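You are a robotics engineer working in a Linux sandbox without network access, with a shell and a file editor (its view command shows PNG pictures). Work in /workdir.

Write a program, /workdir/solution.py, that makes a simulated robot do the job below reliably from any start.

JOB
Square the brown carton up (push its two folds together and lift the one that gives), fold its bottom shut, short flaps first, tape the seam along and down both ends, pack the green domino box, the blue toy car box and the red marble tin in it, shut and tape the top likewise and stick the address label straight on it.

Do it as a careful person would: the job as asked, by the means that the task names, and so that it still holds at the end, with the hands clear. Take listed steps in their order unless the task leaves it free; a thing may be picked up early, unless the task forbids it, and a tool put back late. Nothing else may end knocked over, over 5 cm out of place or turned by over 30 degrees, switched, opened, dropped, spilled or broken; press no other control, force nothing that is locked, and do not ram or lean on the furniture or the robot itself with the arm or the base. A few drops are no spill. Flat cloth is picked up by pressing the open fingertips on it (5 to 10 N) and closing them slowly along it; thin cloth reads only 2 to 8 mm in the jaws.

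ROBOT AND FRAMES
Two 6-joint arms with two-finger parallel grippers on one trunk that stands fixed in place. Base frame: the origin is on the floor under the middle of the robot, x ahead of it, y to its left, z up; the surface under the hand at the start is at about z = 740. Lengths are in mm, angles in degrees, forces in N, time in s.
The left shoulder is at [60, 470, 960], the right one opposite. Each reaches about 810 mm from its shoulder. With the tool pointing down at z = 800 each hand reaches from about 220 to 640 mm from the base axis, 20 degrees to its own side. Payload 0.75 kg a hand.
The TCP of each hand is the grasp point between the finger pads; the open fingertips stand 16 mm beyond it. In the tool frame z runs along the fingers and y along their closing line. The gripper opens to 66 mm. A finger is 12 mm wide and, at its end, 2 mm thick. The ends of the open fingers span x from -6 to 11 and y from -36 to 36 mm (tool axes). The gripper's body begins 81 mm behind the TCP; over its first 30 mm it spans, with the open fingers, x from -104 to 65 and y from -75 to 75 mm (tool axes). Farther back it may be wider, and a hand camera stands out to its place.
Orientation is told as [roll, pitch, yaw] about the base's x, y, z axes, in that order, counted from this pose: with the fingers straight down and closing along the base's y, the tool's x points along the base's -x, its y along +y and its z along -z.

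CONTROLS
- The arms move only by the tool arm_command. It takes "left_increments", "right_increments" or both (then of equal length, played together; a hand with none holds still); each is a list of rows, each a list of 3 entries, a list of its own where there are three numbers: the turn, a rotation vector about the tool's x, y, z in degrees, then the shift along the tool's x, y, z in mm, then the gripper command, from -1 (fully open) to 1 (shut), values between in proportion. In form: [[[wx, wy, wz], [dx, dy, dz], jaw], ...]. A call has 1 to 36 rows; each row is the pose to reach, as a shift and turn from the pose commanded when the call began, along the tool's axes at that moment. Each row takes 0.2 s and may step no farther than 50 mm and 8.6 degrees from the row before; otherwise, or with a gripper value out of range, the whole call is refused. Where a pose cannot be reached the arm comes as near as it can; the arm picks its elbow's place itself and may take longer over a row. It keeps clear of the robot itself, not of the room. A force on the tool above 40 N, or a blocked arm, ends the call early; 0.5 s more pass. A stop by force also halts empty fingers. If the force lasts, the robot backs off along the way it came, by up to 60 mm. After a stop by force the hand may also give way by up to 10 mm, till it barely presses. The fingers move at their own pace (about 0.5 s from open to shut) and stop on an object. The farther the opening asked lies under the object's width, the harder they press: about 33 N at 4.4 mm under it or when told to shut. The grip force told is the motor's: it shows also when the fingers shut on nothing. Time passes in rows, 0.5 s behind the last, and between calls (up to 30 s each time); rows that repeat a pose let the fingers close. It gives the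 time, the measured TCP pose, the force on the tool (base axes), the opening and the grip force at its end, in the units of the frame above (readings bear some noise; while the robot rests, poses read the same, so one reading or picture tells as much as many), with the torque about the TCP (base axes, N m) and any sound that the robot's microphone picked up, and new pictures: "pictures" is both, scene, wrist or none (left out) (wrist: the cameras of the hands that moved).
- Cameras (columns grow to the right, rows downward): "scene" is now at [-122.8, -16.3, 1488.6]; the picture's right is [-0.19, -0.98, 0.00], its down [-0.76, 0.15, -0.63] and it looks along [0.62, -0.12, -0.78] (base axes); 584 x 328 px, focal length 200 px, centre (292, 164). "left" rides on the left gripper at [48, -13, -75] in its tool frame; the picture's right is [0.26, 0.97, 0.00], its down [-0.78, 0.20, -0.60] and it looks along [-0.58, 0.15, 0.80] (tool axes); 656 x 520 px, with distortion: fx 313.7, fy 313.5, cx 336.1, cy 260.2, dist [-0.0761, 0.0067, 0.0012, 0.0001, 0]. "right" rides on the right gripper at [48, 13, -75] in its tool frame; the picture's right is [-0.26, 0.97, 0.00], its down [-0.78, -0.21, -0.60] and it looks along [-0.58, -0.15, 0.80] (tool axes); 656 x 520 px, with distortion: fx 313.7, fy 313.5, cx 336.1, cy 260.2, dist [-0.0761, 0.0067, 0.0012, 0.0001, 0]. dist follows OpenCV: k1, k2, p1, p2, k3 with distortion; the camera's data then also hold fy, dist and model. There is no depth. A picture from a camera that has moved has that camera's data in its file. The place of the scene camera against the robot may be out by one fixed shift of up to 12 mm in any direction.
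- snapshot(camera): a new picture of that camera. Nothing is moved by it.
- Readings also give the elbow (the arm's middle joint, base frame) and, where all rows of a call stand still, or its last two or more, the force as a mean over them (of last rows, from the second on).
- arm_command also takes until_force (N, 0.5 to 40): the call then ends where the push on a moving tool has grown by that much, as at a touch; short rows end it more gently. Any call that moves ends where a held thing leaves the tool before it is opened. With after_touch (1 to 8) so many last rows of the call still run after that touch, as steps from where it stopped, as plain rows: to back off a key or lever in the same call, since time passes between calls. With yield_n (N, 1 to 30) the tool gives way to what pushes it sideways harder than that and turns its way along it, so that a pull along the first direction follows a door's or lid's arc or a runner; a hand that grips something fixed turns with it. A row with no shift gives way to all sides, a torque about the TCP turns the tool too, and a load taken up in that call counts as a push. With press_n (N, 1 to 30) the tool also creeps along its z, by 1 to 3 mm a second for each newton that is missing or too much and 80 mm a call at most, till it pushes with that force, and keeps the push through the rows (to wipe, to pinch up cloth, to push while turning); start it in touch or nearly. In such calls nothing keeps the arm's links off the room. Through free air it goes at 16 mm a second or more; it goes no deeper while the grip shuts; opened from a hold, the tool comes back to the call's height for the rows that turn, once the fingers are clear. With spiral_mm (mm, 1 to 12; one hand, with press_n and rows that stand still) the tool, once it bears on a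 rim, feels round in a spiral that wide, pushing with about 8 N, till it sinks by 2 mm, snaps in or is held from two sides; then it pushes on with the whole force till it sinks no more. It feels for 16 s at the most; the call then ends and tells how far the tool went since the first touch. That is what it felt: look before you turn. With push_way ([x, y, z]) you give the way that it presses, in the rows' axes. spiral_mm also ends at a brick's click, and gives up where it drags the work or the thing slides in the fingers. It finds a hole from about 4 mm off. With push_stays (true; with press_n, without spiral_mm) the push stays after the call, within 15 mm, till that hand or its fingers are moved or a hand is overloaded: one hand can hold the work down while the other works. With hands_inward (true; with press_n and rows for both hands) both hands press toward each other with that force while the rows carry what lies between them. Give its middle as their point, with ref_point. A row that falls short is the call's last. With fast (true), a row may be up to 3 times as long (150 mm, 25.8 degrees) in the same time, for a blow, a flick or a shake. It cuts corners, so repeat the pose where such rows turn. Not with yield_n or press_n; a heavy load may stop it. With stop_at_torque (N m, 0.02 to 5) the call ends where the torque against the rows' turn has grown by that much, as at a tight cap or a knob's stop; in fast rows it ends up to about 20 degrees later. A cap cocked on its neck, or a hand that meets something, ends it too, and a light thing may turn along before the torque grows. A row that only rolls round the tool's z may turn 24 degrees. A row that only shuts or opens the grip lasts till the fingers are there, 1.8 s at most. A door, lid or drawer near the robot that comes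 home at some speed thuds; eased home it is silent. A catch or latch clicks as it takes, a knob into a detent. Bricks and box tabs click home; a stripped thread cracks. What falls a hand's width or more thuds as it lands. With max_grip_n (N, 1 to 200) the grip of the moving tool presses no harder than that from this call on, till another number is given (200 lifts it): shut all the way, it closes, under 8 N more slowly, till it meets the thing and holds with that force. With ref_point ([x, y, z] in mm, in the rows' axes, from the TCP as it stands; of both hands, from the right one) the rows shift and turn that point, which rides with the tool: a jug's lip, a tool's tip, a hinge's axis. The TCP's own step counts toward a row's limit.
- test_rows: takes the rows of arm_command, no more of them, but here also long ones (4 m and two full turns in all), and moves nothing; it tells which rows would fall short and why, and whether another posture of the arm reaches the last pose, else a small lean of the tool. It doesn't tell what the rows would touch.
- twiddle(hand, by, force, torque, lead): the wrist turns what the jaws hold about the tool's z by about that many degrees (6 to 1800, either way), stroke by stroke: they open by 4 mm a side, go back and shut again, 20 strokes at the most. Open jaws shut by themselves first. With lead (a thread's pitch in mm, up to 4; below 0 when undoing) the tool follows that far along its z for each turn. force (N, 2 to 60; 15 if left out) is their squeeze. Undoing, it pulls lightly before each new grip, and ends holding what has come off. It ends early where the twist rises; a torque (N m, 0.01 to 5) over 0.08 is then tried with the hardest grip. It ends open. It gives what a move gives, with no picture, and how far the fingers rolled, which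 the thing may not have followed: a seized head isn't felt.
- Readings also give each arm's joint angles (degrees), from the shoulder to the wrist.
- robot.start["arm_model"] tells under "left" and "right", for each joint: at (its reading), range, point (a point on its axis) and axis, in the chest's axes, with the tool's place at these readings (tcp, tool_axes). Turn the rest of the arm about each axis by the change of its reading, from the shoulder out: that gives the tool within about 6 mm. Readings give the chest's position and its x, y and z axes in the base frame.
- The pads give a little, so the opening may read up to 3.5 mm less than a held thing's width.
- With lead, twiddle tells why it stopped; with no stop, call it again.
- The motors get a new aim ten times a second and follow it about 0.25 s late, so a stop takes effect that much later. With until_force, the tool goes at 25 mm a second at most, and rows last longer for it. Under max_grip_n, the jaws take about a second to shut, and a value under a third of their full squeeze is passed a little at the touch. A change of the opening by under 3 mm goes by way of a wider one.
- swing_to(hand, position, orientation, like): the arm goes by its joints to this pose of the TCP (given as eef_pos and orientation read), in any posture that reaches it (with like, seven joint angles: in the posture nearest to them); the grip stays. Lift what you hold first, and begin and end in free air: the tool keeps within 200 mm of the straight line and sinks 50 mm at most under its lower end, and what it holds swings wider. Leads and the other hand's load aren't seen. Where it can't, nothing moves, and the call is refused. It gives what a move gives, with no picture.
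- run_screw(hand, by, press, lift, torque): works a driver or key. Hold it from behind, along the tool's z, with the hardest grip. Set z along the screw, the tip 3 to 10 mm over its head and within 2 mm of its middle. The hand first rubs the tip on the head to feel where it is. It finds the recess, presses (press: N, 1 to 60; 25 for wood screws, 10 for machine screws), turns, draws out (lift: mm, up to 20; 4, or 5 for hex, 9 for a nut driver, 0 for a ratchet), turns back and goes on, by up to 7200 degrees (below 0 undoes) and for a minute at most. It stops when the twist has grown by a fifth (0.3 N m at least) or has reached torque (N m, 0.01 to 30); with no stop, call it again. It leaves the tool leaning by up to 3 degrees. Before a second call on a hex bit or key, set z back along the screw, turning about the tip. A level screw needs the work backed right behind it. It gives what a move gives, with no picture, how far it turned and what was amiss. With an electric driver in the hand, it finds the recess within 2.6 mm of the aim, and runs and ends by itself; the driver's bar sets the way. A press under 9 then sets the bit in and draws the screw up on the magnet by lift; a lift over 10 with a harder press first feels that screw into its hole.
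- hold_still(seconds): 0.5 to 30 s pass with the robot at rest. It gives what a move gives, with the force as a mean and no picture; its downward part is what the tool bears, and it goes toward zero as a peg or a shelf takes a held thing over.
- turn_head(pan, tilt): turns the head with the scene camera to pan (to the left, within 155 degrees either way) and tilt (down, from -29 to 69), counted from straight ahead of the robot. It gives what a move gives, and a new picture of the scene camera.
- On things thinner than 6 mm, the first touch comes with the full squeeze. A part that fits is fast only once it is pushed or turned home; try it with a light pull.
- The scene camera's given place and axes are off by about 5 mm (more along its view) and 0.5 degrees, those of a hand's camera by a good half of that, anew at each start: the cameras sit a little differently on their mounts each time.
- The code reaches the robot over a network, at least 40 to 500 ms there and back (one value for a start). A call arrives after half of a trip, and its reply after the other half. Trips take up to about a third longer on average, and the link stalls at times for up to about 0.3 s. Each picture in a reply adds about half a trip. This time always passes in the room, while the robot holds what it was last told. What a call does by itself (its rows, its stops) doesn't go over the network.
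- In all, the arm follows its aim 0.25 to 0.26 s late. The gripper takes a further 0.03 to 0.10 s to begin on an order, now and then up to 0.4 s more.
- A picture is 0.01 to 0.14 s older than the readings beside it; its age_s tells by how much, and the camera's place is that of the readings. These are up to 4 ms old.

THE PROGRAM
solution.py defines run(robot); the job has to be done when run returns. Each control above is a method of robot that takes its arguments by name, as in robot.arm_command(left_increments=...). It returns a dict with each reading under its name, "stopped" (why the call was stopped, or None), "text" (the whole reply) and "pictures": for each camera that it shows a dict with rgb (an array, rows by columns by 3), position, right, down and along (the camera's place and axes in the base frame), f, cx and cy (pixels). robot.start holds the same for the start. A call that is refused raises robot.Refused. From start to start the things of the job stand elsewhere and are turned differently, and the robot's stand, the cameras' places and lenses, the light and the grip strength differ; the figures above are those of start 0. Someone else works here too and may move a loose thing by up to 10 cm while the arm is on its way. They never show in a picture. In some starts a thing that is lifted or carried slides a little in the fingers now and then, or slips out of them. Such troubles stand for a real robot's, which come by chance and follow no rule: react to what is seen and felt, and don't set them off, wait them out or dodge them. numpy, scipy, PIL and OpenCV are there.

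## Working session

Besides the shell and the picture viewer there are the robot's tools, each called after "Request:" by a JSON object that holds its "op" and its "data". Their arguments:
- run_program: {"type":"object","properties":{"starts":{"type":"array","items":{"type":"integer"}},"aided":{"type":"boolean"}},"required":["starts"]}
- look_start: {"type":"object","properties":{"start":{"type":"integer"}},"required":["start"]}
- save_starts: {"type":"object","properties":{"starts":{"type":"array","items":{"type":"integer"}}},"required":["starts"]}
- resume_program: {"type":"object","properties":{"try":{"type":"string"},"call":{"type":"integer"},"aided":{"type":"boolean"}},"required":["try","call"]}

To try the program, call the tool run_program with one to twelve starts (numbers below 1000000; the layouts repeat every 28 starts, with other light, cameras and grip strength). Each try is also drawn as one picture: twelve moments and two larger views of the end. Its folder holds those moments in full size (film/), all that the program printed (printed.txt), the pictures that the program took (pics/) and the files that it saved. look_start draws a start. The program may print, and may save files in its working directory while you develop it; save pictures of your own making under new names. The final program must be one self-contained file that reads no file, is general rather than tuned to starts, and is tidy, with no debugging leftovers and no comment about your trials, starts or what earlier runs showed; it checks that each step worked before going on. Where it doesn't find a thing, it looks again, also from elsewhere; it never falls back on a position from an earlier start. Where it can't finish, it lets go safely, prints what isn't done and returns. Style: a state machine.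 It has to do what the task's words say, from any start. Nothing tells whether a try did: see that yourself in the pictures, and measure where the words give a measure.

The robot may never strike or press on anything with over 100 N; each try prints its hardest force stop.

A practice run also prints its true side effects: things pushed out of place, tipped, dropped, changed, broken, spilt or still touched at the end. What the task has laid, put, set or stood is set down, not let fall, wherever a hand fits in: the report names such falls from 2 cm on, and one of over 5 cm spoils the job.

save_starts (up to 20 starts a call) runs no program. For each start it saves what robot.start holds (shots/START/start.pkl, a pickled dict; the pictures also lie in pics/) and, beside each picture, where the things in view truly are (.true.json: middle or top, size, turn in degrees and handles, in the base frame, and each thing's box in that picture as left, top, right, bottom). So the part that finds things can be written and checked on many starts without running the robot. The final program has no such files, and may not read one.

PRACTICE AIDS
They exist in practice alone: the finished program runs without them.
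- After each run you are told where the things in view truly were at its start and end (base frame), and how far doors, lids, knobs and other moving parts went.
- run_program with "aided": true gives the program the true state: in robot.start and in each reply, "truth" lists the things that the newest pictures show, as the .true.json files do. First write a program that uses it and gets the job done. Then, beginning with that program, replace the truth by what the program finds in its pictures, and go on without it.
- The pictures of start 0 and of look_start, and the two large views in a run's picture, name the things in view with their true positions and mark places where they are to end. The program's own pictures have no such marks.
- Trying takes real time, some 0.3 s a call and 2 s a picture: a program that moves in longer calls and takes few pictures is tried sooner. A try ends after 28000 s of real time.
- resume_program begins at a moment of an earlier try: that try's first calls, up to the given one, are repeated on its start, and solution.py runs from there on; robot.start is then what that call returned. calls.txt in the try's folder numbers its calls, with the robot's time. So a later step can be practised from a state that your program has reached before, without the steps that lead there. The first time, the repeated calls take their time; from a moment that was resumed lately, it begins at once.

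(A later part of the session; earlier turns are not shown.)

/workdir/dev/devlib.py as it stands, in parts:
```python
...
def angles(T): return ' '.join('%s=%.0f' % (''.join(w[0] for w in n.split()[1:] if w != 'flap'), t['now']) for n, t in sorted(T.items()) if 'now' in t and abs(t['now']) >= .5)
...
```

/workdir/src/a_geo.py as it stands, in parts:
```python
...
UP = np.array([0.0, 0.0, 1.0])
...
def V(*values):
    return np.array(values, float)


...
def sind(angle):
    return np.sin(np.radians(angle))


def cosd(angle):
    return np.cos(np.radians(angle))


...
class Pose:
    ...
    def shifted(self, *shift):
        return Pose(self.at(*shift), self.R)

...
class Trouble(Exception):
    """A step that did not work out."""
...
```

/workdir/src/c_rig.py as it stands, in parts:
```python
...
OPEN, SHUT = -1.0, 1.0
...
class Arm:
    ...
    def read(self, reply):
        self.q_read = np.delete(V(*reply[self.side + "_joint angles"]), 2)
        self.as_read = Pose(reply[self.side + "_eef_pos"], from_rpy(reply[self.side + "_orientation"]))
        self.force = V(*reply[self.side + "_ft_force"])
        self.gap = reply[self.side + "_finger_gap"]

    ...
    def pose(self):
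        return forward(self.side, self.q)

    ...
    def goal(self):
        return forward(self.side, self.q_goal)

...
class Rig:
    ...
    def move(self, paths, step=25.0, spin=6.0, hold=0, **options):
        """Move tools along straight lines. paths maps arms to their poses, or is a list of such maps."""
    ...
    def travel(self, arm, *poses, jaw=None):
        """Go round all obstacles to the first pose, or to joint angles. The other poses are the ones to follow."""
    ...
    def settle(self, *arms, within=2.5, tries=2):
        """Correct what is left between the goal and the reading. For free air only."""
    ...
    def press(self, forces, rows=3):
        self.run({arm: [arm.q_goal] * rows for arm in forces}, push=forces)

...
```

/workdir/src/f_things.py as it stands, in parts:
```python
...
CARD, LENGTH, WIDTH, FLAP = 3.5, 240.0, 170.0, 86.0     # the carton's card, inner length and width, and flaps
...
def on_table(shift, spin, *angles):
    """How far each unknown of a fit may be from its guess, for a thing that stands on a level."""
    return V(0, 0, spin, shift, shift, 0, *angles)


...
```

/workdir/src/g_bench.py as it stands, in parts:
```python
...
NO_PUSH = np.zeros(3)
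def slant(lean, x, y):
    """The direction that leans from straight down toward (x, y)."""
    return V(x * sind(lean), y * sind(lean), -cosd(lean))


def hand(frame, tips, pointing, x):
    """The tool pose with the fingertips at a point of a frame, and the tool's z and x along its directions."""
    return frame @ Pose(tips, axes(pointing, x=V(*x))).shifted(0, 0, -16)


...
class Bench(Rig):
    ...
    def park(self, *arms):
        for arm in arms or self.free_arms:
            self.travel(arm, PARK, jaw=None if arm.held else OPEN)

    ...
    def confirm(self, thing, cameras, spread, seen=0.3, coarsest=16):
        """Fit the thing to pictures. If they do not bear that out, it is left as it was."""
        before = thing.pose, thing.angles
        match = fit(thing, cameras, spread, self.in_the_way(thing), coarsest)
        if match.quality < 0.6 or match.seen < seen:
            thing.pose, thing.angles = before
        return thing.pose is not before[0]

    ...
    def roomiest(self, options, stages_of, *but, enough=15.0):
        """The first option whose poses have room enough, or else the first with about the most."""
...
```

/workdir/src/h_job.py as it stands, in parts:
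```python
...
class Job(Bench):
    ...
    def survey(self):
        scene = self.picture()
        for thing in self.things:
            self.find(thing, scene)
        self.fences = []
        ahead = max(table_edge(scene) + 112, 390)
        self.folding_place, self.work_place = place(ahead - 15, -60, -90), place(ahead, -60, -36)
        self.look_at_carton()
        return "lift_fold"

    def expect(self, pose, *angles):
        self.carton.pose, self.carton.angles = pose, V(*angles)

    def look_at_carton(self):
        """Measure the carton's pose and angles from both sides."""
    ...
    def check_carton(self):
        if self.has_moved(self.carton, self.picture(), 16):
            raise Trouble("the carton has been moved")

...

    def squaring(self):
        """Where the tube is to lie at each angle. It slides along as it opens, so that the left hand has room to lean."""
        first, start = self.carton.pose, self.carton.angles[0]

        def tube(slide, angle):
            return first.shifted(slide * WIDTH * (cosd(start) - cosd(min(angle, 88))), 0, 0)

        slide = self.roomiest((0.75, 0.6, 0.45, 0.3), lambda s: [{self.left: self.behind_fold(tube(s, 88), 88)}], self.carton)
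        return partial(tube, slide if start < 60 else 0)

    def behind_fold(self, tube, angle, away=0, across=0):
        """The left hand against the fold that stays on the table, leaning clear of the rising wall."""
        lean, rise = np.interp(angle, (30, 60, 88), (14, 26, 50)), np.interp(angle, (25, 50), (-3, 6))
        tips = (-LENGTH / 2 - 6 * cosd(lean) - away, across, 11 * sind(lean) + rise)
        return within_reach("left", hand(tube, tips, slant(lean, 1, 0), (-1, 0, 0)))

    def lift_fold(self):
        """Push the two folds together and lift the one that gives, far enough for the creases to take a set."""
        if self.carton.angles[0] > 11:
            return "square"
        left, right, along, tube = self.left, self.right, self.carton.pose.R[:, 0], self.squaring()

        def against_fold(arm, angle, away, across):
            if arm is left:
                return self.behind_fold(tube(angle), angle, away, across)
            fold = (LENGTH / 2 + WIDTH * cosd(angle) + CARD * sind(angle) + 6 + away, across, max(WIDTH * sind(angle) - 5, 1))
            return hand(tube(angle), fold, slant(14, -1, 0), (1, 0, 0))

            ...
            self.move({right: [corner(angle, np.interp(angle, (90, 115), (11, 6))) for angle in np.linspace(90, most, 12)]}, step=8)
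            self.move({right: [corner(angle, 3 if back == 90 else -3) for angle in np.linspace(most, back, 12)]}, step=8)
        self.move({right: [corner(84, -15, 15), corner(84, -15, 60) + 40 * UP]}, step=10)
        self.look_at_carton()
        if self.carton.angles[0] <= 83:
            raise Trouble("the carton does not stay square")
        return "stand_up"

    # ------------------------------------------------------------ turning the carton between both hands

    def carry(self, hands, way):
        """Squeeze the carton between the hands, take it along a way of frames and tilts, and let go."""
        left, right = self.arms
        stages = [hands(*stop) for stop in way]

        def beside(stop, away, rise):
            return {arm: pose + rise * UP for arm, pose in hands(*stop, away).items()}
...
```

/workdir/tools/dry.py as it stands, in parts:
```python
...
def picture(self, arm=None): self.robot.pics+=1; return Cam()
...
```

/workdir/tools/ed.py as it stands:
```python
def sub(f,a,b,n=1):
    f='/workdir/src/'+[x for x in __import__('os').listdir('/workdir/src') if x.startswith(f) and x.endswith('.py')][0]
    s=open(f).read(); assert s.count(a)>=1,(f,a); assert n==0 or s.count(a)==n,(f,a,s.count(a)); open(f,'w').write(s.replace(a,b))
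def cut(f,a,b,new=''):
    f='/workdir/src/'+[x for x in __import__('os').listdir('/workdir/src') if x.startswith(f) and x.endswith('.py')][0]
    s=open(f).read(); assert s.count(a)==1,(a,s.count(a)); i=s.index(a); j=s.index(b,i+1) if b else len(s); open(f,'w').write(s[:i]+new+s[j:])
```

```bash
cd /workdir; cat dev/hx.py; cat tools/mk; cat tools/log; cat tools/b3.py; cat tools/ed.py
```

```text
# ---- dev harness
import pickle, base64, zlib, sys, traceback, io, types, time as _time
np.set_printoptions(precision=1, suppress=True, linewidth=200)
KNOWN = ('clock', 'left_', 'right_', 'chest', 'head pan', 'left joints', 'right joints', 'truth', 'stops so far')
DEV = dict(calls=0, clock=0.0, state='', job=None); TRACE = []; HIST = {}; SEEN = {}; PICS = {}; FITS = []
STATES = [n for n in '''calibrate survey lift_fold square stand_up fold_bottom_ends fold_bottom_sides hold_shut fetch_gun tape check_tape
 turn_over pack check_packed fold_top shift stick_label check_label recover'''.split() if hasattr(Job, n)]
class _P(pickle.Pickler):
    def persistent_id(self, o):
        if isinstance(o, (type, types.FunctionType)) and globals().get(o.__name__) is o and o.__module__ == Job.__module__: return o.__name__
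class _U(pickle.Unpickler):
    def persistent_load(self, n): return globals()[n]
def dumps(o): f = io.BytesIO(); _P(f).dump(o); return f.getvalue()
def loads(b): return _U(io.BytesIO(b)).load()
def caller():
    f = sys._getframe(2); out = []
    while f:
        if f.f_code.co_name in STATES: return '%s:%d %s' % (f.f_code.co_name, f.f_lineno, '>'.join(out[::-1][:2]))
        out.append(f.f_code.co_name); f = f.f_back
    return ''
def log(*a): print('#%d t%.0f' % (DEV['calls'], DEV['clock']), *a)
_call = Rig.call
def call(self, name, **k):
    r = _call(self, name, **k); DEV['calls'] += 1; DEV['clock'] = r.get('clock', DEV['clock']); where = caller()
    SEEN.update({t['name']: t for t in r.get('truth', [])})
    extra = [l for l in r.get('text', '').split('\n') if l and l != 'taken' and not l.startswith(KNOWN)]
    if extra and not all(e.startswith('heard: rip') for e in extra): log('   !', where, ' | '.join(extra)[:170])
    TRACE.append(dict(n=DEV['calls'], t=DEV['clock'], name=name, where=where, truth=r.get('truth'), extra=extra,
                      arms={a.side: dict(q=a.q, goal=a.q_goal, play=a.play, trim=a.trim, push=a.push, force=a.force, gap=a.gap, jaw=a.jaw, held=a.held and a.held.name) for a in self.arms},
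                      things={t.name: (t.pose.p, t.pose.R, t.angles.copy()) for t in self.things if t.pose}))
    return r
Rig.call = call
_send = Rig.send
def send(self, rows, options):
    stop = _send(self, rows, options)
    for a in rows: TRACE[-1]['arms'][a.side].update(play=[r.play for r in rows[a] if r.play.any()][-1:], goal=rows[a][-1].q, push=rows[a][-1].push, jaw=rows[a][-1].jaw)
    return stop
Rig.send = send
_picture = Rig.picture
def picture(self, arm=None):
    c = _picture(self, arm); c.n = DEV['calls']
    PICS[c.n] = dict(name=arm.side if arm else 'scene', p=c.pose.p, R=c.pose.R, hands=c.hands, table=c.table_colour, where=caller()); return c
Rig.picture = picture
_fit = fit
def fit(thing, cameras, spread, others=(), coarsest=16):
    before = dumps(thing); P, A = thing.pose, thing.angles; m = _fit(thing, cameras, spread, others, coarsest); by = sys._getframe(1).f_code.co_name
    if by != 'search':
        FITS.append(dict(n=DEV['calls'], by=by, thing=before, after=dumps(thing), pics=[getattr(c, 'n', 0) for c in cameras], spread=spread, others=others, coarsest=coarsest, match=tuple(m)))
        D = P.inv() @ thing.pose
        log('  ', by, thing.name, 'q%.2f s%.2f' % m, 'd', D.p.round().astype(int), turn_of(D.R).round().astype(int), *([thing.angles.round().astype(int)] if len(A) else []))
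    return m
def carton_truth():
    T = {n.replace('brown carton', 'c').strip(): t for n, t in SEEN.items() if n.startswith('brown carton')}
    if 'c' not in T: return ''
    return '%s yaw %s tilt %s ' % (np.round(T['c']['centre']).astype(int), T['c'].get('yaw'), T['c'].get('tilt')) + ' '.join(
        '%s=%.0f' % (''.join(w[0] for w in n.split()[1:] if w != 'flap'), t['now']) for n, t in sorted(T.items()) if 'now' in t and abs(t['now']) >= .5)
class Stop(BaseException): pass
def wrap_state(name):
    inner = getattr(Job, name)
    def state(self):
        key = DEV['calls']
        HIST[key] = dumps(dict(job={k: v for k, v in self.__dict__.items() if k != 'robot'}, base=BASE, state=name, calls=key, clock=DEV['clock'], seen=SEEN))
        c = self.carton
        log('==', name, *([c.pose.p[:2].round().astype(int), round(c.pose.yaw), c.angles.round().astype(int)] if c.pose else []), '| truth', carton_truth())
        DEV.setdefault('visits', Counter())[name] += 1
        if name in STOP or '%s%d' % (name, DEV['visits'][name]) in STOP:
            if DEV['state']: raise Stop()
        DEV['state'] = name
        if name == 'recover':
            DEV['recovers'] = DEV.get('recovers', 0) + 1
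            if DEV['recovers'] > RECOVERS: raise Stop()
        return inner(self)
    setattr(Job, name, state)
RECOVERS = 3; STOP = (); RESUME = []
for _n in STATES: wrap_state(_n)
def run(robot):
    job = DEV['job'] = Job(robot); state = 'calibrate'
    for blob in RESUME:
        S = loads(zlib.decompress(base64.b64decode(blob)))
        if all(np.abs(a.q_read - b.q_read).max() < 0.3 for a, b in zip(job.arms, S['job']['arms'])):
            job.__dict__.update(S['job']); BASE.update(S['base']); SEEN.update(S['seen']); DEV.update(calls=S['calls'], clock=S['clock']); state = S['state']
            globals().get('patch', lambda j: None)(job); break
    else:
        if robot.start.get('clock', 0) > 5: print('no state to resume'); return
    try: job.work(state)
    except Stop: pass
    except Exception: print(traceback.format_exc()[-1200:])
    log('end')
    pickle.dump(dict(hist=HIST, trace=TRACE, pics=PICS, fits=FITS, base={k: (v.p, v.R) for k, v in BASE.items()}), open('dev.pk', 'wb')); print(' ' * 2500)
#!/usr/bin/env python3
# mk [stop=a,b] [x=extra.py] [run:call ...]: build a dev solution;  mk final: the plain one
import sys, glob, pickle, zlib, base64, time, py_compile
src = ''.join(open(f).read() for f in sorted(glob.glob('/workdir/src/[a-y]_*.py')))
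if sys.argv[1:] != ['final']:
    src += open('/workdir/dev/hx.py').read()
    for a in sys.argv[1:]:
        if a.startswith('stop='): src += '\nSTOP = %r\n' % a[5:].split(',')
        elif a.startswith('x='): src += open('/workdir/dev/' + a[2:]).read()
        else:
            r, c = a.split(':'); d = glob.glob('/workdir/runs/%s*' % r.replace('/', '_start'))[0] if '/' not in r else '/workdir/runs/' + r.replace('/', '_start')
            print(d.split('/')[-1], c)
            src += '\nRESUME.append(%r)\n' % base64.b64encode(zlib.compress(pickle.load(open(d + '/dev.pk', 'rb'))['hist'][int(c)]))
open('/workdir/solution.py', 'w').write(src); py_compile.compile('/workdir/solution.py', doraise=True); print('built', time.strftime('%T'))
#!/bin/bash
# log RUN [starts..]: condensed logs (good fits left out)
r=$1; shift; date +%T
for d in $(if [ $# = 0 ]; then ls -d /workdir/runs/${r}_*; else for s in $@; do echo /workdir/runs/${r}_start$s; done; fi); do echo "-- ${d##*/}"
grep -v '^ *$' $d/printed.txt | python3 -c "
import sys,re
for l in sys.stdin:
    l=l.rstrip(); m=re.search(r'(confirm|has_moved) .* q([-\d.]+) s([\d.]+) d \[([^\]]*)\] \[([^\]]*)\]',l)
    if m and float(m[2])>.72 and max(abs(int(x)) for x in m[4].split())<9 and max(abs(int(x)) for x in m[5].split())<5: continue
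    if '== calibrate' in l or '== survey' in l: continue
    l=re.sub(r' \(the readings are.*|; the commanded pose.*| rw=\d+| bw=\d+|\.0(?= )| tilt 9?0(?= )| yaw','',l); print(re.sub(r' +',' ',l).replace('[ ','[').replace('| truth','|')[:${W:-170}])
"; done
import warnings; warnings.simplefilter('ignore')
import glob, json, os, sys, time
exec(compile(''.join(open(f).read() for f in sorted(glob.glob('/workdir/src/[a-y]_*.py')))+open('/workdir/dev/hx.py').read().replace('\nfit = ','\n#').replace('def fit(thing','def fit_logged(thing'),'all','exec'))
from PIL import Image
def save(im,name='a'): Image.fromarray(np.clip(im,0,255).astype(np.uint8)).save(f'/workdir/view/{name}.png')
def start(s): return pickle.load(open(f'/workdir/shots/{s}/start.pkl','rb'))
def outline(im,mask,col=(0,255,255)):
    cv2.drawContours(im,cv2.findContours(mask.astype(np.uint8),cv2.RETR_LIST,cv2.CHAIN_APPROX_NONE)[0],-1,col,1); return im
def sheet(ims,cols,sc=1,name='a'):
    ims=[cv2.resize(np.asarray(i,np.uint8),None,fx=sc,fy=sc,interpolation=cv2.INTER_AREA) for i in ims]; h=max(i.shape[0] for i in ims); w=max(i.shape[1] for i in ims)
    W=np.zeros((h*((len(ims)+cols-1)//cols),w*cols,3),np.uint8)
    for k,i in enumerate(ims): W[k//cols*h:k//cols*h+i.shape[0],k%cols*w:k%cols*w+i.shape[1]]=i
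    save(W,name)
def classes(c):
    C=c.colours; im=np.zeros(c.rgb.shape)+70*C['lit'][...,None]
    for k,col in (('brown',(200,160,90)),('orange',(255,110,0)),('red',(255,0,60)),('green',(0,220,0)),('blue',(0,80,255)),('yellow',(255,255,0)),('white',(255,255,255))): im+=(V(*col)-im)*C[k][...,None]
    return (im*(.3+.7*c.clear[...,None])).astype(np.uint8)
def seg(im,cam,a,b,col=(0,255,255),S=1):
    P=np.linspace(a,b,12); P=P[cam.pose.local(P)[:,2]>20]
    if len(P)>1: cv2.polylines(im,[np.round(((cam.project(P)+.5)*S-.5)*16).astype(np.int32)],False,col,1,cv2.LINE_AA,4)
def gam(im,g=.7): return (255*(im/255.)**g).astype(np.uint8)
def rundir(r): return '/workdir/runs/'+r.replace('/','_start') if '/' in r else glob.glob('/workdir/runs/%s*'%r)[0]
class Run:
    def __init__(s,r):
        s.d=rundir(r); s.__dict__.update(pickle.load(open(s.d+'/dev.pk','rb'))); s.T={t['n']:t for t in s.trace}; s.use()
        s.files=dict(zip(sorted(s.pics),sorted(f for f in glob.glob(s.d+'/pics/*.png') if '/000_' not in f)))
    def use(s): BASE.update({k:Pose(*v) for k,v in s.base.items()})
    def cam(s,n):
        m=s.pics[n]; d=json.load(open(s.files[n][:-3]+'json')); assert m['name'] in s.files[n],(n,s.files[n]); d['rgb']=np.array(Image.open(s.files[n]).convert('RGB'))
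        c=Camera(d,Pose(m['p'],m['R']),m['hands'],m['table']); c.n=n; return c
    def state(s,n): return loads(s.hist[n])
def show(R,a,b,frame=None,sides=('left','right'),pt=(0,0,16)):
    """tips (read | goal) in the carton's frame as believed at call a"""
    F=frame or Pose(*R.T[a]['things']['carton'][:2])
    for n in range(a,b+1):
        t=R.T[n]; out='%d %3.0f %-22s'%(n,t['t'],t['where'][t['where'].index(':')+1:][:22])
        for s in sides:
            A=t['arms'][s]; f=lambda v:' '.join('%4.0f'%x for x in v)
            p=F.local(forward(s,A['q']).at(*pt)); out+=' |%s d%s F%s g%2.0f'%(f(p),f(p-F.local(forward(s,A['goal']).at(*pt))),f(F.R.T@A['force']),A['gap'])
        print(out)
def tru(R,n,F=None):
    SEEN.clear(); SEEN.update({t['name']:t for t in R.T[n]['truth'] or []}); return carton_truth()
def showt(R,a,b,frame=None,sides=('left','right'),pt=(0,0,16)):
    F=frame or Pose(*R.T[a]['things']['carton'][:2])
    for n in range(a,b+1):
        t=R.T[n]; out='%d %s'%(n,t['where'][t['where'].index(':')+1:][:11])
        for s in sides:
            A=t['arms'][s]; f=lambda v:' '.join('%.0f'%x for x in np.round(v)+0.)
            p=F.local(forward(s,A['q']).at(*pt)); out+=' |%s d %s F %s'%(f(p),f(p-F.local(forward(s,A['goal']).at(*pt))),f(F.R.T@A['force']))+(' g%.0f'%A['gap'] if .6<A['gap']<64 else '')
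        print(out,'|',re.sub(r' rw=\d+| bw=\d+|\.0(?= )| yaw|tilt ','',re.sub(' +',' ',tru(R,n))))
def fitview(R,n,k=0,which='after'):
    f=[f for f in R.fits if f['n']==n][k]; t=loads(f[which]); out=[]
    for p in f['pics']:
        c=R.cam(p); im=outline(gam(c.rgb),c.silhouette(t.parts())); cv2.putText(im,str(p),(5,30),0,1,(255,0,0),2); out.append(im[30:550,250:906] if im.shape[1]>700 else im)
    return out
def showroll(R,a,b):
    S=R.state(a); F=S['job']['carton'].pose; hold=S['job']['right'].hold; top=S['job']['crease']+1.75
    for n in range(a+1,b+1):
        t=R.T[n]; A=t['arms']['right']; f=lambda v:' '.join('%.0f'%x for x in np.round(v)+0.)
        G=F.inv()@forward('right',A['q'])@hold; p=G.at(ROLLER); g=(F.inv()@forward('right',A['goal'])@hold).at(ROLLER)
        T={x['name']:x for x in t['truth'] or []}; tg=T.get('red tape gun'); c=T.get('brown carton')
        print(n,t['where'][t['where'].index(':')+1:][:9],f(p-V(0,0,top)),'d',f(p-g),'F',f(F.R.T@A['force']),'pitch %.0f'%np.degrees(np.arctan2(-G.R[2,0],G.R[0,0])),'g%.1f'%A['gap'],*(['gun err',f(F.local(tg['centre'])-G.at(0,0,29))] if tg else []),*(['c',f(F.local(c['centre'])),c['yaw']] if c else []),*t['extra'])
def sub(f,a,b,n=1):
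    f='/workdir/src/'+[x for x in __import__('os').listdir('/workdir/src') if x.startswith(f) and x.endswith('.py')][0]
    s=open(f).read(); assert s.count(a)>=1,(f,a); assert n==0 or s.count(a)==n,(f,a,s.count(a)); open(f,'w').write(s.replace(a,b))
def cut(f,a,b,new=''):
    f='/workdir/src/'+[x for x in __import__('os').listdir('/workdir/src') if x.startswith(f) and x.endswith('.py')][0]
    s=open(f).read(); assert s.count(a)==1,(a,s.count(a)); i=s.index(a); j=s.index(b,i+1) if b else len(s); open(f,'w').write(s[:i]+new+s[j:])
```

```bash
cd /workdir; ls -la dev | head -80; cat tools/dry.py; cat src/e_calib.py | head -40
```

```text
total 204
drwxr-xr-x  3 agent agent 4096 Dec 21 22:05 .
drwxr-xr-x 11 agent agent 4096 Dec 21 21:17 ..
-rw-r--r--  1 agent agent 7598 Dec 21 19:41 devlib.py
-rw-r--r--  1 agent agent 1024 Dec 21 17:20 e1.py
-rw-r--r--  1 agent agent 1723 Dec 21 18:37 e10.py
-rw-r--r--  1 agent agent 1754 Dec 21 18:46 e11.py
-rw-r--r--  1 agent agent 1142 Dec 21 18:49 e12.py
-rw-r--r--  1 agent agent 1085 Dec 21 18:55 e13.py
-rw-r--r--  1 agent agent  959 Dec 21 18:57 e14.py
-rw-r--r--  1 agent agent  756 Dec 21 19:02 e15.py
-rw-r--r--  1 agent agent  819 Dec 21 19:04 e16.py
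-rw-r--r--  1 agent agent 1758 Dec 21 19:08 e17.py
-rw-r--r--  1 agent agent 1280 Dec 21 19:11 e18.py
-rw-r--r--  1 agent agent 2049 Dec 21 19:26 e19.py
-rw-r--r--  1 agent agent 1963 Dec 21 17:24 e2.py
-rw-r--r--  1 agent agent 1040 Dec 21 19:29 e20.py
-rw-r--r--  1 agent agent 2493 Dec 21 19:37 e21.py
-rw-r--r--  1 agent agent 1516 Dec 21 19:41 e22.py
-rw-r--r--  1 agent agent  973 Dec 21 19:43 e23.py
-rw-r--r--  1 agent agent 1242 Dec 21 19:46 e24.py
-rw-r--r--  1 agent agent 1087 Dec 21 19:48 e25.py
-rw-r--r--  1 agent agent 1248 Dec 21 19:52 e26.py
-rw-r--r--  1 agent agent 2974 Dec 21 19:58 e27.py
-rw-r--r--  1 agent agent 2856 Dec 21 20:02 e28.py
-rw-r--r--  1 agent agent  863 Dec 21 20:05 e29.py
-rw-r--r--  1 agent agent 1411 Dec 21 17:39 e3.py
-rw-r--r--  1 agent agent 1568 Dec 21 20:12 e30.py
-rw-r--r--  1 agent agent 2997 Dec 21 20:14 e31.py
-rw-r--r--  1 agent agent 2836 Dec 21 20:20 e32.py
-rw-r--r--  1 agent agent 2679 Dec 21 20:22 e33.py
-rw-r--r--  1 agent agent 2615 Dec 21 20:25 e34.py
-rw-r--r--  1 agent agent 3115 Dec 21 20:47 e35.py
-rw-r--r--  1 agent agent 4663 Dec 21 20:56 e36.py
-rw-r--r--  1 agent agent 1481 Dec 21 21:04 e37.py
-rw-r--r--  1 agent agent 1828 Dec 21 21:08 e38.py
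-rw-r--r--  1 agent agent 2912 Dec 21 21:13 e39.py
-rw-r--r--  1 agent agent 1300 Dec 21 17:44 e4.py
-rw-r--r--  1 agent agent 1972 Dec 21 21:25 e40.py
-rw-r--r--  1 agent agent 1681 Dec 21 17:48 e5.py
-rw-r--r--  1 agent agent  907 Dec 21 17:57 e6.py
-rw-r--r--  1 agent agent 1959 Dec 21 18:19 e7.py
-rw-r--r--  1 agent agent 1112 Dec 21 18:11 e8.py
-rw-r--r--  1 agent agent 2594 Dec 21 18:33 e9.py
-rw-r--r--  1 agent agent 5627 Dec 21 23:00 hx.py
-rw-r--r--  1 agent agent 2554 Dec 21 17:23 kin.py
-rw-r--r--  1 agent agent 3442 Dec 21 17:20 lib0.py
-rw-r--r--  1 agent agent 1723 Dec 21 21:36 old_cam.py
drwxr-xr-x  2 agent agent 4096 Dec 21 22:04 src_v1
"""kinematic dry run on the saved layouts: dry.py [starts] """
import warnings; warnings.simplefilter('ignore')
import os; os.environ['OMP_NUM_THREADS']=os.environ['OPENBLAS_NUM_THREADS']='1'
import glob, sys, json, pickle, traceback
for _f in ['']: exec(compile(''.join(open(f).read() for f in sorted(glob.glob('/workdir/src/[a-y]_*.py'))), 'all', 'exec'))
np.set_printoptions(precision=0, suppress=True, linewidth=200)
def truth0(s):
    T={}
    for c in ['left','right','scene']:
        for t in json.load(open(f'/workdir/shots/{s}/pics/000_{c}.true.json'))['things']: T[t['name']]=t
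    return T
NAMES={'carton':'brown carton','tape gun':'red tape gun','label':'address label','domino box':'green domino box','toy car box':'blue toy car box','marble tin':'red marble tin'}
class Fake:
    Refused = RuntimeError
    def __init__(s, n):
        s.start = pickle.load(open(f'/workdir/shots/{n}/start.pkl','rb')); s.calls=0; s.rows=0; s.pics=0
        s.q = {h: np.delete(V(*s.start[h+'_joint angles']),2) for h in SIDE}; s.gap={h:66. for h in SIDE}
    def reply(s):
        r = dict(stopped=None, text=''); s.calls+=1
        for h in SIDE:
            P = forward(h, s.q[h])
            r.update({h + '_joint angles': np.insert(s.q[h], 2, 0), h + '_eef_pos': P.p, h + '_orientation': to_rpy(P.R), h + '_ft_force': [0, 0, 0], h + '_finger_gap': s.gap[h]})
        return r
    def __getattr__(s, n): return lambda **k: s.reply()
class Cam:
    def share(s,*a,**k): return 1.0,1.0
CACHE={}; EDGES=json.load(open('/workdir/tools/edges.json')); table_edge=lambda c:EDGES[str(CUR['s'])]
STAT={}; CUR={}; EXTRA=json.load(open('/workdir/tools/extra.json'))
def stack():
    f=sys._getframe(2); out=[]
    while f:
        out.append(f); f=f.f_back
        if f and f.f_code.co_name=='work': return out[::-1]
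    return []
def note(job, arm, qs):
    st=stack(); name=st[0].f_code.co_name+('' if job.crease==BOTTOM_UP else '^')+(str(len(job.to_pack)) if st[0].f_code.co_name=='pack' else '')
    busy=[f.f_locals.get('thing') for f in st]+([job.label] if 'label' in name else [])+([job.gun] if name.startswith('tape') and any(f.f_code.co_name=='put_back' for f in st) else [])
    travel=any(f.f_code.co_name=='travel' for f in st)
    for q in qs:
        e,w,tool=links(arm.side,q); P=tool.at(np.vstack([hand_points(arm.gap),arm.load])); F=np.linspace(e,w,6)
        def cl(parts):
            key=b''.join(p.tobytes() for p in parts)
            if key not in CACHE: CACHE[key]=Solids(parts)
            return min(CACHE[key].distance(P).min(),CACHE[key].distance(F).min()-40)
        o=job.other(arm); O=links(o.side,o.q_goal)[2].at(np.vstack([hand_points(o.gap),o.load]))
        vals={'q5':abs(q[4]) if not travel else 99,'slack':slack(q),'stand':cl(FURNITURE[1:2]),'card':cl(FURNITURE[2:]),'arms':np.linalg.norm(P[:,None]-O,axis=2).min()}
        if P[:,2].min()<850:
          for t in job.standing(job.carton,*busy): vals[t.name]=cl(t.room_taken())
        for k,v in vals.items():
            key=(name,arm.side[0],k)
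            if v<STAT.get(key,(1e9,))[0]: STAT[key]=(v,CUR['s'],st[0].f_lineno)
            if v<LIM.get(k,10): CUR.setdefault('bad',{}).setdefault(key,set()).add(CUR['s'])
LIM={'q5':10,'slack':3,'stand':12,'arms':20}
_send=Rig.send; _swing=Rig.swing
def send(self, rows, options):
    for arm,r in rows.items():
        self.robot.q[arm.side]=r[-1].q; g=33*(1-r[-1].jaw)
        t=[f.f_locals.get('thing') for f in stack() if f.f_code.co_name=='pick_up']
        self.robot.gap[arm.side]=max(g,arm.held.width if arm.held else t[0].width if t else 0)
    n=len(r); self.robot.rows+=n; old={a:a.q_goal for a in rows}
    for i in range(n-1,-1,-3):
        for a in rows: a.q_goal=rows[a][i].q
        for a in rows: note(self,a,[rows[a][i].q])
    return _send(self, rows, options)
def swing(self, arm, q, *a): self.robot.q[arm.side]=q; return _swing(self, arm, q, *a)
def picture(self, arm=None): self.robot.pics+=1; return Cam()
Rig.send=send; Rig.swing=swing; Rig.picture=picture
def fit(thing,*a,**k): thing.pose=thing.pose+0; return Match(1.,1.)
def search(thing,*a,**k):
    t=CUR['T'].get(NAMES[thing.name]) or EXTRA.get(str(CUR['s']),{}).get(thing.name) or (dict(centre=[569,-466,0],yaw=10) if thing.name=='tape gun' else dict(centre=[505,-45],yaw=-90))
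    thing.pose=Pose(V(*t['centre'][:2],740),Rz(t['yaw'])); return Match(1.,1.)
Job.calibrate=lambda self:'survey'
def recover(self): raise SystemExit
Job.recover=recover
if __name__=='__main__':
  import multiprocessing as mp, time
  args=[a for a in sys.argv[1:] if a.isdigit()]
  for a in sys.argv[1:]:
    if a.startswith('stop='): setattr(Job,a[5:],lambda self:'done')
  def one(s):
    STAT.clear(); CUR.clear(); CUR.update(s=s,T=truth0(s)); r=Fake(s); job=Job(r); t0=time.process_time()
    try: job.work('calibrate')
    except SystemExit: print('  ^ start',s)
    if args: print(s,'calls',r.calls,'rows',r.rows,'pics',r.pics,'time %.0f'%(r.rows*.2+r.calls*.9+r.pics*2),'cpu %.0f'%(time.process_time()-t0))
    return {k:STAT[k] for k in CUR.get('bad',{})}
  res=mp.Pool(2).map(one,list(map(int,args)) or range(28),1); LINES=''.join(open(f).read() for f in sorted(glob.glob('/workdir/src/[a-y]_*.py'))).split('\n')
  for key in dict.fromkeys(k for r in res for k in r):
    v=sorted(r[key] for r in res if key in r); print(*key,' '.join('%.0f@%d'%x[:2] for x in v[:6]),'(%d)'%len(v),'|',LINES[v[0][2]-1].strip()[:60])

# ---------------------------------------------------------------- calibrating arms and cameras

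CALIBRATION_VIEWS = [V(-14, -15, 111, 65, 81, 25), V(10, 32, 102, 93, 75, -43), V(32, 37, 60, 44, 60, 85),
                     V(73, 46, 51, -33, 72, 42), V(60, 60, 39, -63, 100, -4), V(76, 57, 48, -85, 101, -94),
                     V(68, 41, 61, -49, 42, -146), V(73, 0, 148, -111, 58, 36), V(30, -15, 125, -12, 23, -106)]
View = namedtuple("View", "camera arm q")


def nudged(pose, change):
    """A pose turned (degrees) about its origin and shifted, both along its parent's axes."""
    return Pose(pose.p + change[3:], turn(change[:3]) @ pose.R)


def features(camera):
    """Directions and descriptors of a picture's distinctive spots."""
    grey = cv2.cvtColor(camera.rgb, cv2.COLOR_RGB2GRAY)
    spots, looks = cv2.SIFT_create(contrastThreshold=0.012, enable_precise_upscale=True).detectAndCompute(grey, camera.clear)
    if len(spots) < 2:
        return np.zeros((2, 2)), np.zeros((2, 128), np.float32)
    places = (np.array([spot.pt for spot in spots]) - camera.centre) / camera.f
    return places, np.sqrt(looks / looks.sum(1, keepdims=True)).astype(np.float32)


def sightings(views):
    """Spots that several views share, as arrays of view number, spot number and lens-free place."""
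    found = [features(v.camera) for v in views]
    first = np.cumsum([0] + [len(places) for places, _ in found])
    pairs = [np.zeros((2, 0), int)]
    for i, (places, looks) in enumerate(found):
        for j, (others, other_looks) in enumerate(found[:i]):
            matches = cv2.BFMatcher().knnMatch(looks, other_looks, k=2)
            sure = np.array([(a.queryIdx, a.trainIdx) for a, b in matches if a.distance < 0.75 * b.distance])
            if len(sure) >= 12:
                E, fits = cv2.findEssentialMat(places[sure[:, 0]], others[sure[:, 1]], np.eye(3), cv2.USAC_MAGSAC, 0.999, 0.003)
                if E is not None and fits.sum() >= 10:
                    pairs.append((sure[fits[:, 0] > 0] + first[[i, j]]).T)
    pairs = np.hstack(pairs)
    spot = connected_components(coo_matrix((np.ones(pairs.shape[1]), pairs), (first[-1],) * 2), directed=False)[1]
    view = np.repeat(np.arange(len(views)), np.diff(first))
```

```bash
cd /workdir; grep -l -i "roll" dev/e*.py; for f in dev/e30.py dev/e36.py; do echo "=== $f"; cat $f; done
```

```text
dev/e17.py
dev/e27.py
dev/e28.py
dev/e29.py
dev/e36.py
dev/e39.py
=== dev/e30.py
def main(robot):
    g = resumed(robot); L, R = g.arms
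    g.move({R: R.goal + 60 * UP}); 
    K = Pose((368.2, -65.2, 740), Rz(-33)); carton_block(K, 195)
    B = K.shifted(0, 0, 137)
    K2 = Pose((378, -55, 740), Rz(-35)); mid = Pose(K2.p + 215 * UP, Rz(-22))
    def hand(s, B, out, tilt):
        Rt = B.R @ Ry(15 * (s < 0)) @ axes(V(0, -s * cosd(tilt), -sind(tilt)), x=UP)
        return tip(B.at(0, s * (88.5 + out + 6 * sind(abs(tilt))), 0), Rt)
    two = lambda B, out, tilt: {L: hand(1, B, out, tilt), R: hand(-1, B, out, tilt)}
    end = Pose(K2.p + 52 * UP, K2.R @ Ry(180))
    turn_ = [two(Pose(mid.p, mid.R @ Ry(-a)), 0, 0) for a in range(0, 181, 10)]
    path = [two(B, 30, 38), two(B, 0, 38)] + turn_ + [two(end, 0, -36)]
    g.grip({L: jaw_for(44), R: jaw_for(44)})
    for a in (R, L): g.travel(a, *[p[a] for p in path])
    g.settle(L, R); show('beside', L, R)
    g.move(path[1], step=6); w = K.R[:, 1]
    g.run({L: [L.q_goal] * 3, R: [R.q_goal] * 3}, push={L: -8 * w, R: 8 * w}); repk('squeezed'); show('', L, R)
    along([two(B + 30 * UP, 0, 30)], step=6); along(turn_[:1]); repk('up'); along(turn_[1:10]); snap('scene', 'half'); print(tr()['c']); along(turn_[10:]); print(tr()['c']); show('turned', L, R)
    along([two(end + 15 * UP, 0, -36)]); along([two(end - 3 * UP, 0, -36)], step=5); print(tr()['c']); show('down', L, R)
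    g.run({L: [L.q_goal] * 2, R: [R.q_goal] * 2}, push={L: 0 * w, R: 0 * w}); along([two(end + 8 * UP, 12, -36), two(end + 70 * UP, 35, -36)], step=10); truth(); repk('free'); snap('scene', 'free'); print(tr()['c'])
=== dev/e36.py
def main(robot):
    g = resumed(robot); L, R = g.arms
    g.move({L: L.goal + 40 * UP, R: R.goal + 40 * UP})
    truth(); K = kpose(); carton_block(K, 175); W = Pose((410, -78, 740), Rz(-42))
    behind = lambda B, out: tip(B.at(-124 - 5 - out, 0, 78), B.R @ axes(V(sind(28), 0, -cosd(28)), x=V(-1, 0, 0)))
    g.grip({L: OPEN}); g.travel(L, behind(K, 15), behind(W, 0))
    g.move({L: [behind(K, 0), behind(K.blend(W, .6), 0), behind(W, 0)]}, step=6, hold=2); repk('slid')
    g.move({L: [behind(W, 15), behind(W, 15) + 90 * UP]}); truth(); repk('free')
    K = W if dry() else kpose(); carton_block(K, 175); u, w = K.R[:, 0], K.R[:, 1]; MEM['K'] = K
    GUN = Pose((521, -446, 769), Rz(-10)); ln = 36
    P = tip(GUN.at(-28, -17, -22), axes(GUN.R @ V(sind(ln), 0, -cosd(ln)), x=GUN.R[:, 0]))
    g.travel(R, P + V(-20, 0, 90), P); truth('right'); print(SEEN['red tape gun'])
    g.grip({R: jaw_for(44)}); g.move({R: P}, step=10); g.settle(R); show('at', R)
    g.grip({R: SHUT}); MEM['gun'] = R.pose.inv() @ GUN; R.load = MEM['gun'].at(GUN_POINTS)
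    g.move({R: P + V(0, 0, 40)}, step=5); g.move({R: P + V(0, 0, 150)}); truth(); repg('lift', R)
    H = 103
    hold = lambda z, lean=34: tip(K.at(-75, 0, H + z), axes(K.R @ V(sind(lean), 0, -cosd(lean)), x=-u))
    g.grip({L: OPEN}); g.travel(L, hold(90, 25), hold(0)); g.settle(L)
    g.move({L: [hold(40, 30), hold(4)]}, step=8, push={L: -8 * UP}); repk('down'); show('down', L)
    g.run({L: [L.q_goal] * 4}, push={L: -22 * UP}); repk('push'); show('push', L)
    carton_block(K, 112)
    H = 103 + 1.75; E = 123.75; r = 11.5
    tool = lambda uu, z, a: gun_at(K.at(uu, 0, z), -u, a) @ MEM['gun'].inv()
    def roller(): return K.local((R.pose @ MEM['gun']).at(143, -49, 0))
    def st(tag):
        t = tr().get('red tape gun'); Gp = R.pose @ MEM['gun']
        print(tag, '#%d' % g.calls, 'K', roller(), 'F', (R.force @ K.R).round(), R.gap, *([Gp.local(t['centre']), Gp.local(t['handles'][0])] if t else []))
    def go(tag, uu, z, a, fu, fz, **k):
        ok = g.move({R: tool(uu, z, a)}, push={R: fu * u + (fz + 3.5) * UP}, **{**dict(step=6, spin=4), **k}); st(tag)
        if not ok: raise Trouble(tag)
    R.push = 3.5 * UP
    g.travel(R, tool(E + 35, H + 30, 135), tool(E + 35, H - 58, 135), tool(135, H + 11, 120), tool(0, H + 11, 90)); 
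    F = 8; D = 4
    go('ready', E + 35, H - 62, 135, 0, 0, step=25, spin=6)
    go('touch', E + r, H - 62, 135, 0, 0)
    go('press', E + r, H - 62, 135, -F, 0, hold=2); uf = roller()[0]
    go('up', uf, H - 45, 135, -F, D)
    go('up', uf, H - 5, 135, -F, D)
    z = H + r + 2
    for k in range(4):
        go('over', uf - 3, z, 135, -F + 2, D)
        if dry() or roller()[2] > H + r - 4: break
        z += 5
    go('edge', E - 14, H + r + 1, 120, -D, -F + 1)
    go('top', 80, H + r, 100, -D, -F - 2); zt = roller()[2]
    go('top', 15, zt, 95, -D, -F - 2); truth()
    g.run({L: [L.q_goal] * 2}, push={L: 0 * UP}); g.move({L: L.goal + 25 * UP}, jaws={L: [SHUT]})
    d = K.R @ V(-cosd(50), sind(50), 0)
    side = lambda z: tip(K.at(-30, 66, H + z), axes(-d * sind(38) - UP * cosd(38), x=d))
    g.move({L: [side(25), side(2)]}); g.run({L: [L.q_goal] * 3}, push={L: -22 * UP}); repk('side')
    go('top', -50, zt, 85, -D, -F - 2)
    go('top', -E + 10, zt, 60, -D, -F - 2)
    x = -E - r - 2
    for k in range(4):
        go('over', x, zt - 3, 38, -D, -F)
        if dry() or roller()[0] < -E - r + 4: break
        x -= 5
    go('edge', -E - r - 1, H - 14, 26, F - 3, -D)
    go('down', -E - r, H - 30, 28, F, -D); un = roller()[0]
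    go('down', un, H - 64, 33, F, -D); snap('scene', 'down')
    for a in (40, 46, 52, 58): go('pitch %d' % a, un, H - 64, a, 6, -2, spin=3)
    go('away', -E - 35, H - 50, 55, 0, 0); snap('scene', 'away'); st('away')
    g.move({R: tool(-E - 45, H + 60, 55)})
    g.run({L: [L.q_goal] * 2}, push={L: 0 * UP}); g.move({L: L.goal + 60 * UP + 60 * w}); repk('free')
    P = GUN @ MEM['gun'].inv()
    g.travel(R, P + V(0, 0, 90), P); g.move({R: P + 10 * UP}); g.move({R: P}, step=4, push={R: 0 * UP}); g.grip({R: jaw_for(44)}); R.load = np.zeros((0, 3)); g.move({R: P + V(-20, 0, 90)}); g.grip({R: OPEN})
    g.travel(R, best_look(R, K.at(E + 110, -80, H + 130), K.at(E, 0, H - 10))); snap(R, 'far'); print(tr().get('red tape gun'))
    g.travel(R, best_look(R, K.at(-E - 70, -70, H + 170), K.at(-E, 0, H - 10), 850)); snap(R, 'near'); g.travel(R, V(20, 0, 90, 0, 85, 20))
    LB = Pose((579, 170, 815), Rz(-119))
    g.travel(L, best_look(L, LB.at(0, -150, 70), LB.at(0, -30, 0), 770)); snap(L, 'lab0')
    g.travel(L, best_look(L, LB.at(-130, -90, 40), LB.at(0, -30, -10), 770)); snap(L, 'lab1'); snap('scene', 'end')
```

```bash
cd /workdir; cp -r src dev/src_v2; python3 - <<'E'
exec(open('tools/ed.py').read())
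cut('h_','    def lift_fold(self):','    # ------------------------------------------------------------ turning the carton between','''    def on_fold(self, tube, angle, away=0, across=0):
        """The open right hand at the fold that rises: the outer finger behind it, the inner one over the top wall."""
        lean = np.interp(angle, (90, 105, 135), (18, 8, 2))
        overlap = min(np.interp(angle, (0, 45, 80), (13, 16, 20)), 66 * sind(lean))
        top = 2 * CARD + WIDTH * sind(angle) + 1
        overlap = min(overlap, top - 1)
        under = overlap * sind(min(lean, 90 - angle)) / cosd(min(lean, 90 - angle))
        outer = V(LENGTH / 2 + WIDTH * cosd(angle) + CARD * sind(angle) - under + away, across, top - overlap)
        return hand(tube, outer + 33 * V(-cosd(lean), 0, sind(lean)), slant(lean, -1, 0), (0, -1, 0))

    def square(self):
        """Push the two folds together, lift the one that gives, and bend it on so far that it springs back to square."""
        start = self.carton.angles[0] * (self.carton.angles[0] > 6)
        if start > 83:
            return "stand_up"
        left, right, along, tube = self.left, self.right, self.carton.pose.R[:, 0], self.squaring()
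        holds = {left: self.behind_fold, right: self.on_fold}
        spots = {arm: self.roomiest((0, 15, -15, 30, -30), lambda across: [{arm: holds[arm](tube(start), start, 8, across)}],
                                    self.carton, enough=0) for arm in self.arms}

        def hands(angle, away=0, rise=0):
            return {arm: holds[arm](tube(angle), angle, away, spots[arm]) + rise * UP for arm in self.arms}

        def squeeze(angle):
            force = np.interp(angle, (9, 18, 25, 32, 40, 55, 70, 80), (29, 22, 16, 12, 9, 6, 4, 3))
            return {left: force * along, right: -force * along}

        def lift(*angles):
            for angle in [a for a in angles if a > start]:
                self.move([hands(a) for a in np.linspace(self.carton.angles[0], angle, 3)[1:]], step=7, spin=4, push=squeeze(angle))
                self.expect(tube(angle), angle)
            if not self.confirm(self.carton, [self.picture()], on_table(15, 8, 15)) or self.carton.angles[0] < angles[-1] - 14:
                raise Trouble("the fold does not rise")

        def bend(first, last, push):
            self.move({right: [hands(a)[right] for a in np.linspace(first, last, 7)[1:]]}, step=9, push={right: push})

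        for arm in self.arms:
            self.travel(arm, *(stage[arm] for stage in (hands(start, 8, 70), hands(start), hands(88))), jaw=SHUT if arm is left else OPEN)
        self.move(hands(start, 8, 22))
        self.settle(left, right, within=1.5)
        self.check_carton()
        self.move([hands(start, 8), hands(start)], step=5)
        self.press(squeeze(start), rows=8)
        if start < 25:
            lift(9, 18, 25, 32)
        lift(40, 55, 70, 88)
        self.press({left: NO_PUSH, right: -2 * along - 12 * UP})
        self.move({left: [left.goal.shifted(0, 0, -20), left.goal.shifted(0, 0, -110) + 40 * UP]}, step=12)
        self.park(left)
        most = 137 + 3 * self.attempt
        for back in (92, 86):
            bend(90, 110, -along - 8 * UP)
            bend(110, most, -5 * UP)
            bend(most, back, -3 * UP)
        self.move({right: [hands(86, 6, 15)[right], hands(86, 30, 70)[right]]}, step=10, push={right: NO_PUSH})
        self.expect(tube(88), 86)
        self.look_at_carton()
        if self.carton.angles[0] <= 83:
            raise Trouble("the carton does not stay square")
        return "stand_up"

''')
sub('h_','return "lift_fold"','return "square"')
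E
python3 tools/dry.py stop=stand_up
```

```text
square: the left hand cannot reach [535.  93. 825.]
  ^ start 26
square l domino box -9@14 -5@20 1@3 1@12 1@6 3@17 (12) | self.move([hands(start, 8), hands(start)], step=5)
square l label 2@8 8@19 (2) | self.move([hands(start, 8), hands(start)], step=5)
square l slack 2@24 2@11 (2) | lift(40, 55, 70, 88)
square r card 5@12 (1) | self.move([hands(start, 8), hands(start)], step=5)
square r marble tin 6@13 (1) | self.move([hands(start, 8), hands(start)], step=5)
square l q5 10@22 (1) | lift(40, 55, 70, 88)
square r tape gun 8@24 (1) | self.move([hands(start, 8), hands(start)], step=5)
```

```bash
cd /workdir; python3 - <<'E'
exec(open('tools/ed.py').read())
cut('h_','    def squaring(self):','    def behind_fold','')
sub('h_','''        left, right, along, tube = self.left, self.right, self.carton.pose.R[:, 0], self.squaring()
        holds = {left: self.behind_fold, right: self.on_fold}
        spots = {arm: self.roomiest((0, 15, -15, 30, -30), lambda across: [{arm: holds[arm](tube(start), start, 8, across)}],
                                    self.carton, enough=0) for arm in self.arms}

''','''        left, right, first, along = self.left, self.right, self.carton.pose, self.carton.pose.R[:, 0]
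        holds = {left: self.behind_fold, right: self.on_fold}

        def slid(share, angle):
            """The tube slides along as it opens, so that the left hand has room to lean."""
            return first.shifted(share * WIDTH * (cosd(start) - cosd(min(angle, 88))), 0, 0)

        spots = {arm: self.roomiest((0, 15, -15, 30, -30), lambda across: [{arm: holds[arm](first, start, 8, across)}],
                                    self.carton, enough=0) for arm in self.arms}
        tube = partial(slid, self.roomiest((0.75, 0.6, 0.45, 0.3, 0.15), self.carton and (
            lambda share: [{left: self.behind_fold(slid(share, 88), 88, 0, spots[left])}]), self.carton) * (start < 60))

''')
sub('h_','''        tube = partial(slid, self.roomiest((0.75, 0.6, 0.45, 0.3, 0.15), self.carton and (
            lambda share: [{left: self.behind_fold(slid(share, 88), 88, 0, spots[left])}]), self.carton) * (start < 60))
''','''        slide = self.roomiest((0.75, 0.6, 0.45, 0.3, 0.15),
                              lambda share: [{left: self.behind_fold(slid(share, 88), 88, 0, spots[left])}], self.carton)
        tube = partial(slid, slide * (start < 60))
''')
E
python3 tools/dry.py stop=stand_up; ls runs | tail -12; grep -h "== lift_fold" runs/06[2-4]*/printed.txt | head -20
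```

```text
square l domino box -9@14 -5@20 -2@26 1@3 1@12 1@6 (13) | self.move([hands(start, 8), hands(start)], step=5)
square l label 2@8 4@26 8@19 (3) | self.move([hands(start, 8), hands(start)], step=5)
square l slack 2@26 2@24 2@11 (3) | lift(40, 55, 70, 88)
square r card 5@12 (1) | self.move([hands(start, 8), hands(start)], step=5)
square r marble tin 6@13 (1) | self.move([hands(start, 8), hands(start)], step=5)
square l q5 10@22 (1) | lift(40, 55, 70, 88)
square r tape gun 8@24 (1) | self.move([hands(start, 8), hands(start)], step=5)
cal_12.pk
cal_22.pk
cal_25.pk
cal_7.pk
cal_8.pk
sight_0.pk
sight_12.pk
sight_22.pk
sight_25.pk
sight_7.pk
sight_8.pk
truecams.pk
#52 t128 == lift_fold [503 -41] -90 [2] | truth [505 -45 742] yaw -90.0 tilt 0 bw=178 lw=2 rw=2
#47 t126 == lift_fold [ 386 -125] -91 [2] | truth [ 384 -123  742] yaw -91.0 tilt 0 bw=178 lw=2 rw=2
#52 t130 == lift_fold [504 -41] -90 [2] | truth [505 -45 742] yaw -90.0 tilt 0 bw=178 lw=2 rw=2
#47 t136 == lift_fold [427 -65] -90 [2] | truth [426 -65 742] yaw -90.0 tilt 0 bw=178 lw=2 rw=2
#78 t199 == lift_fold [427 -34] -89 [2] | truth [426 -34 742] yaw -90.0 tilt 0 bw=178 lw=2 rw=2
#109 t262 == lift_fold [424  -4] -90 [2] | truth [423  -4 742] yaw -91.0 tilt 0 bw=178 lw=2 rw=2
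#140 t324 == lift_fold [422  15] -91 [2] | truth [420  15 742] yaw -92.0 tilt 0 bw=178 lw=2 rw=2
#54 t119 == lift_fold [505 -41] -90 [2] | truth [505 -45 742] yaw -90.0 tilt 0 bw=178 lw=2 rw=2
#49 t127 == lift_fold [428 -64] -90 [2] | truth [426 -65 742] yaw -90.0 tilt 0 bw=178 lw=2 rw=2
#49 t116 == lift_fold [ 386 -125] -91 [2] | truth [ 384 -123  742] yaw -91.0 tilt 0 bw=178 lw=2 rw=2
```

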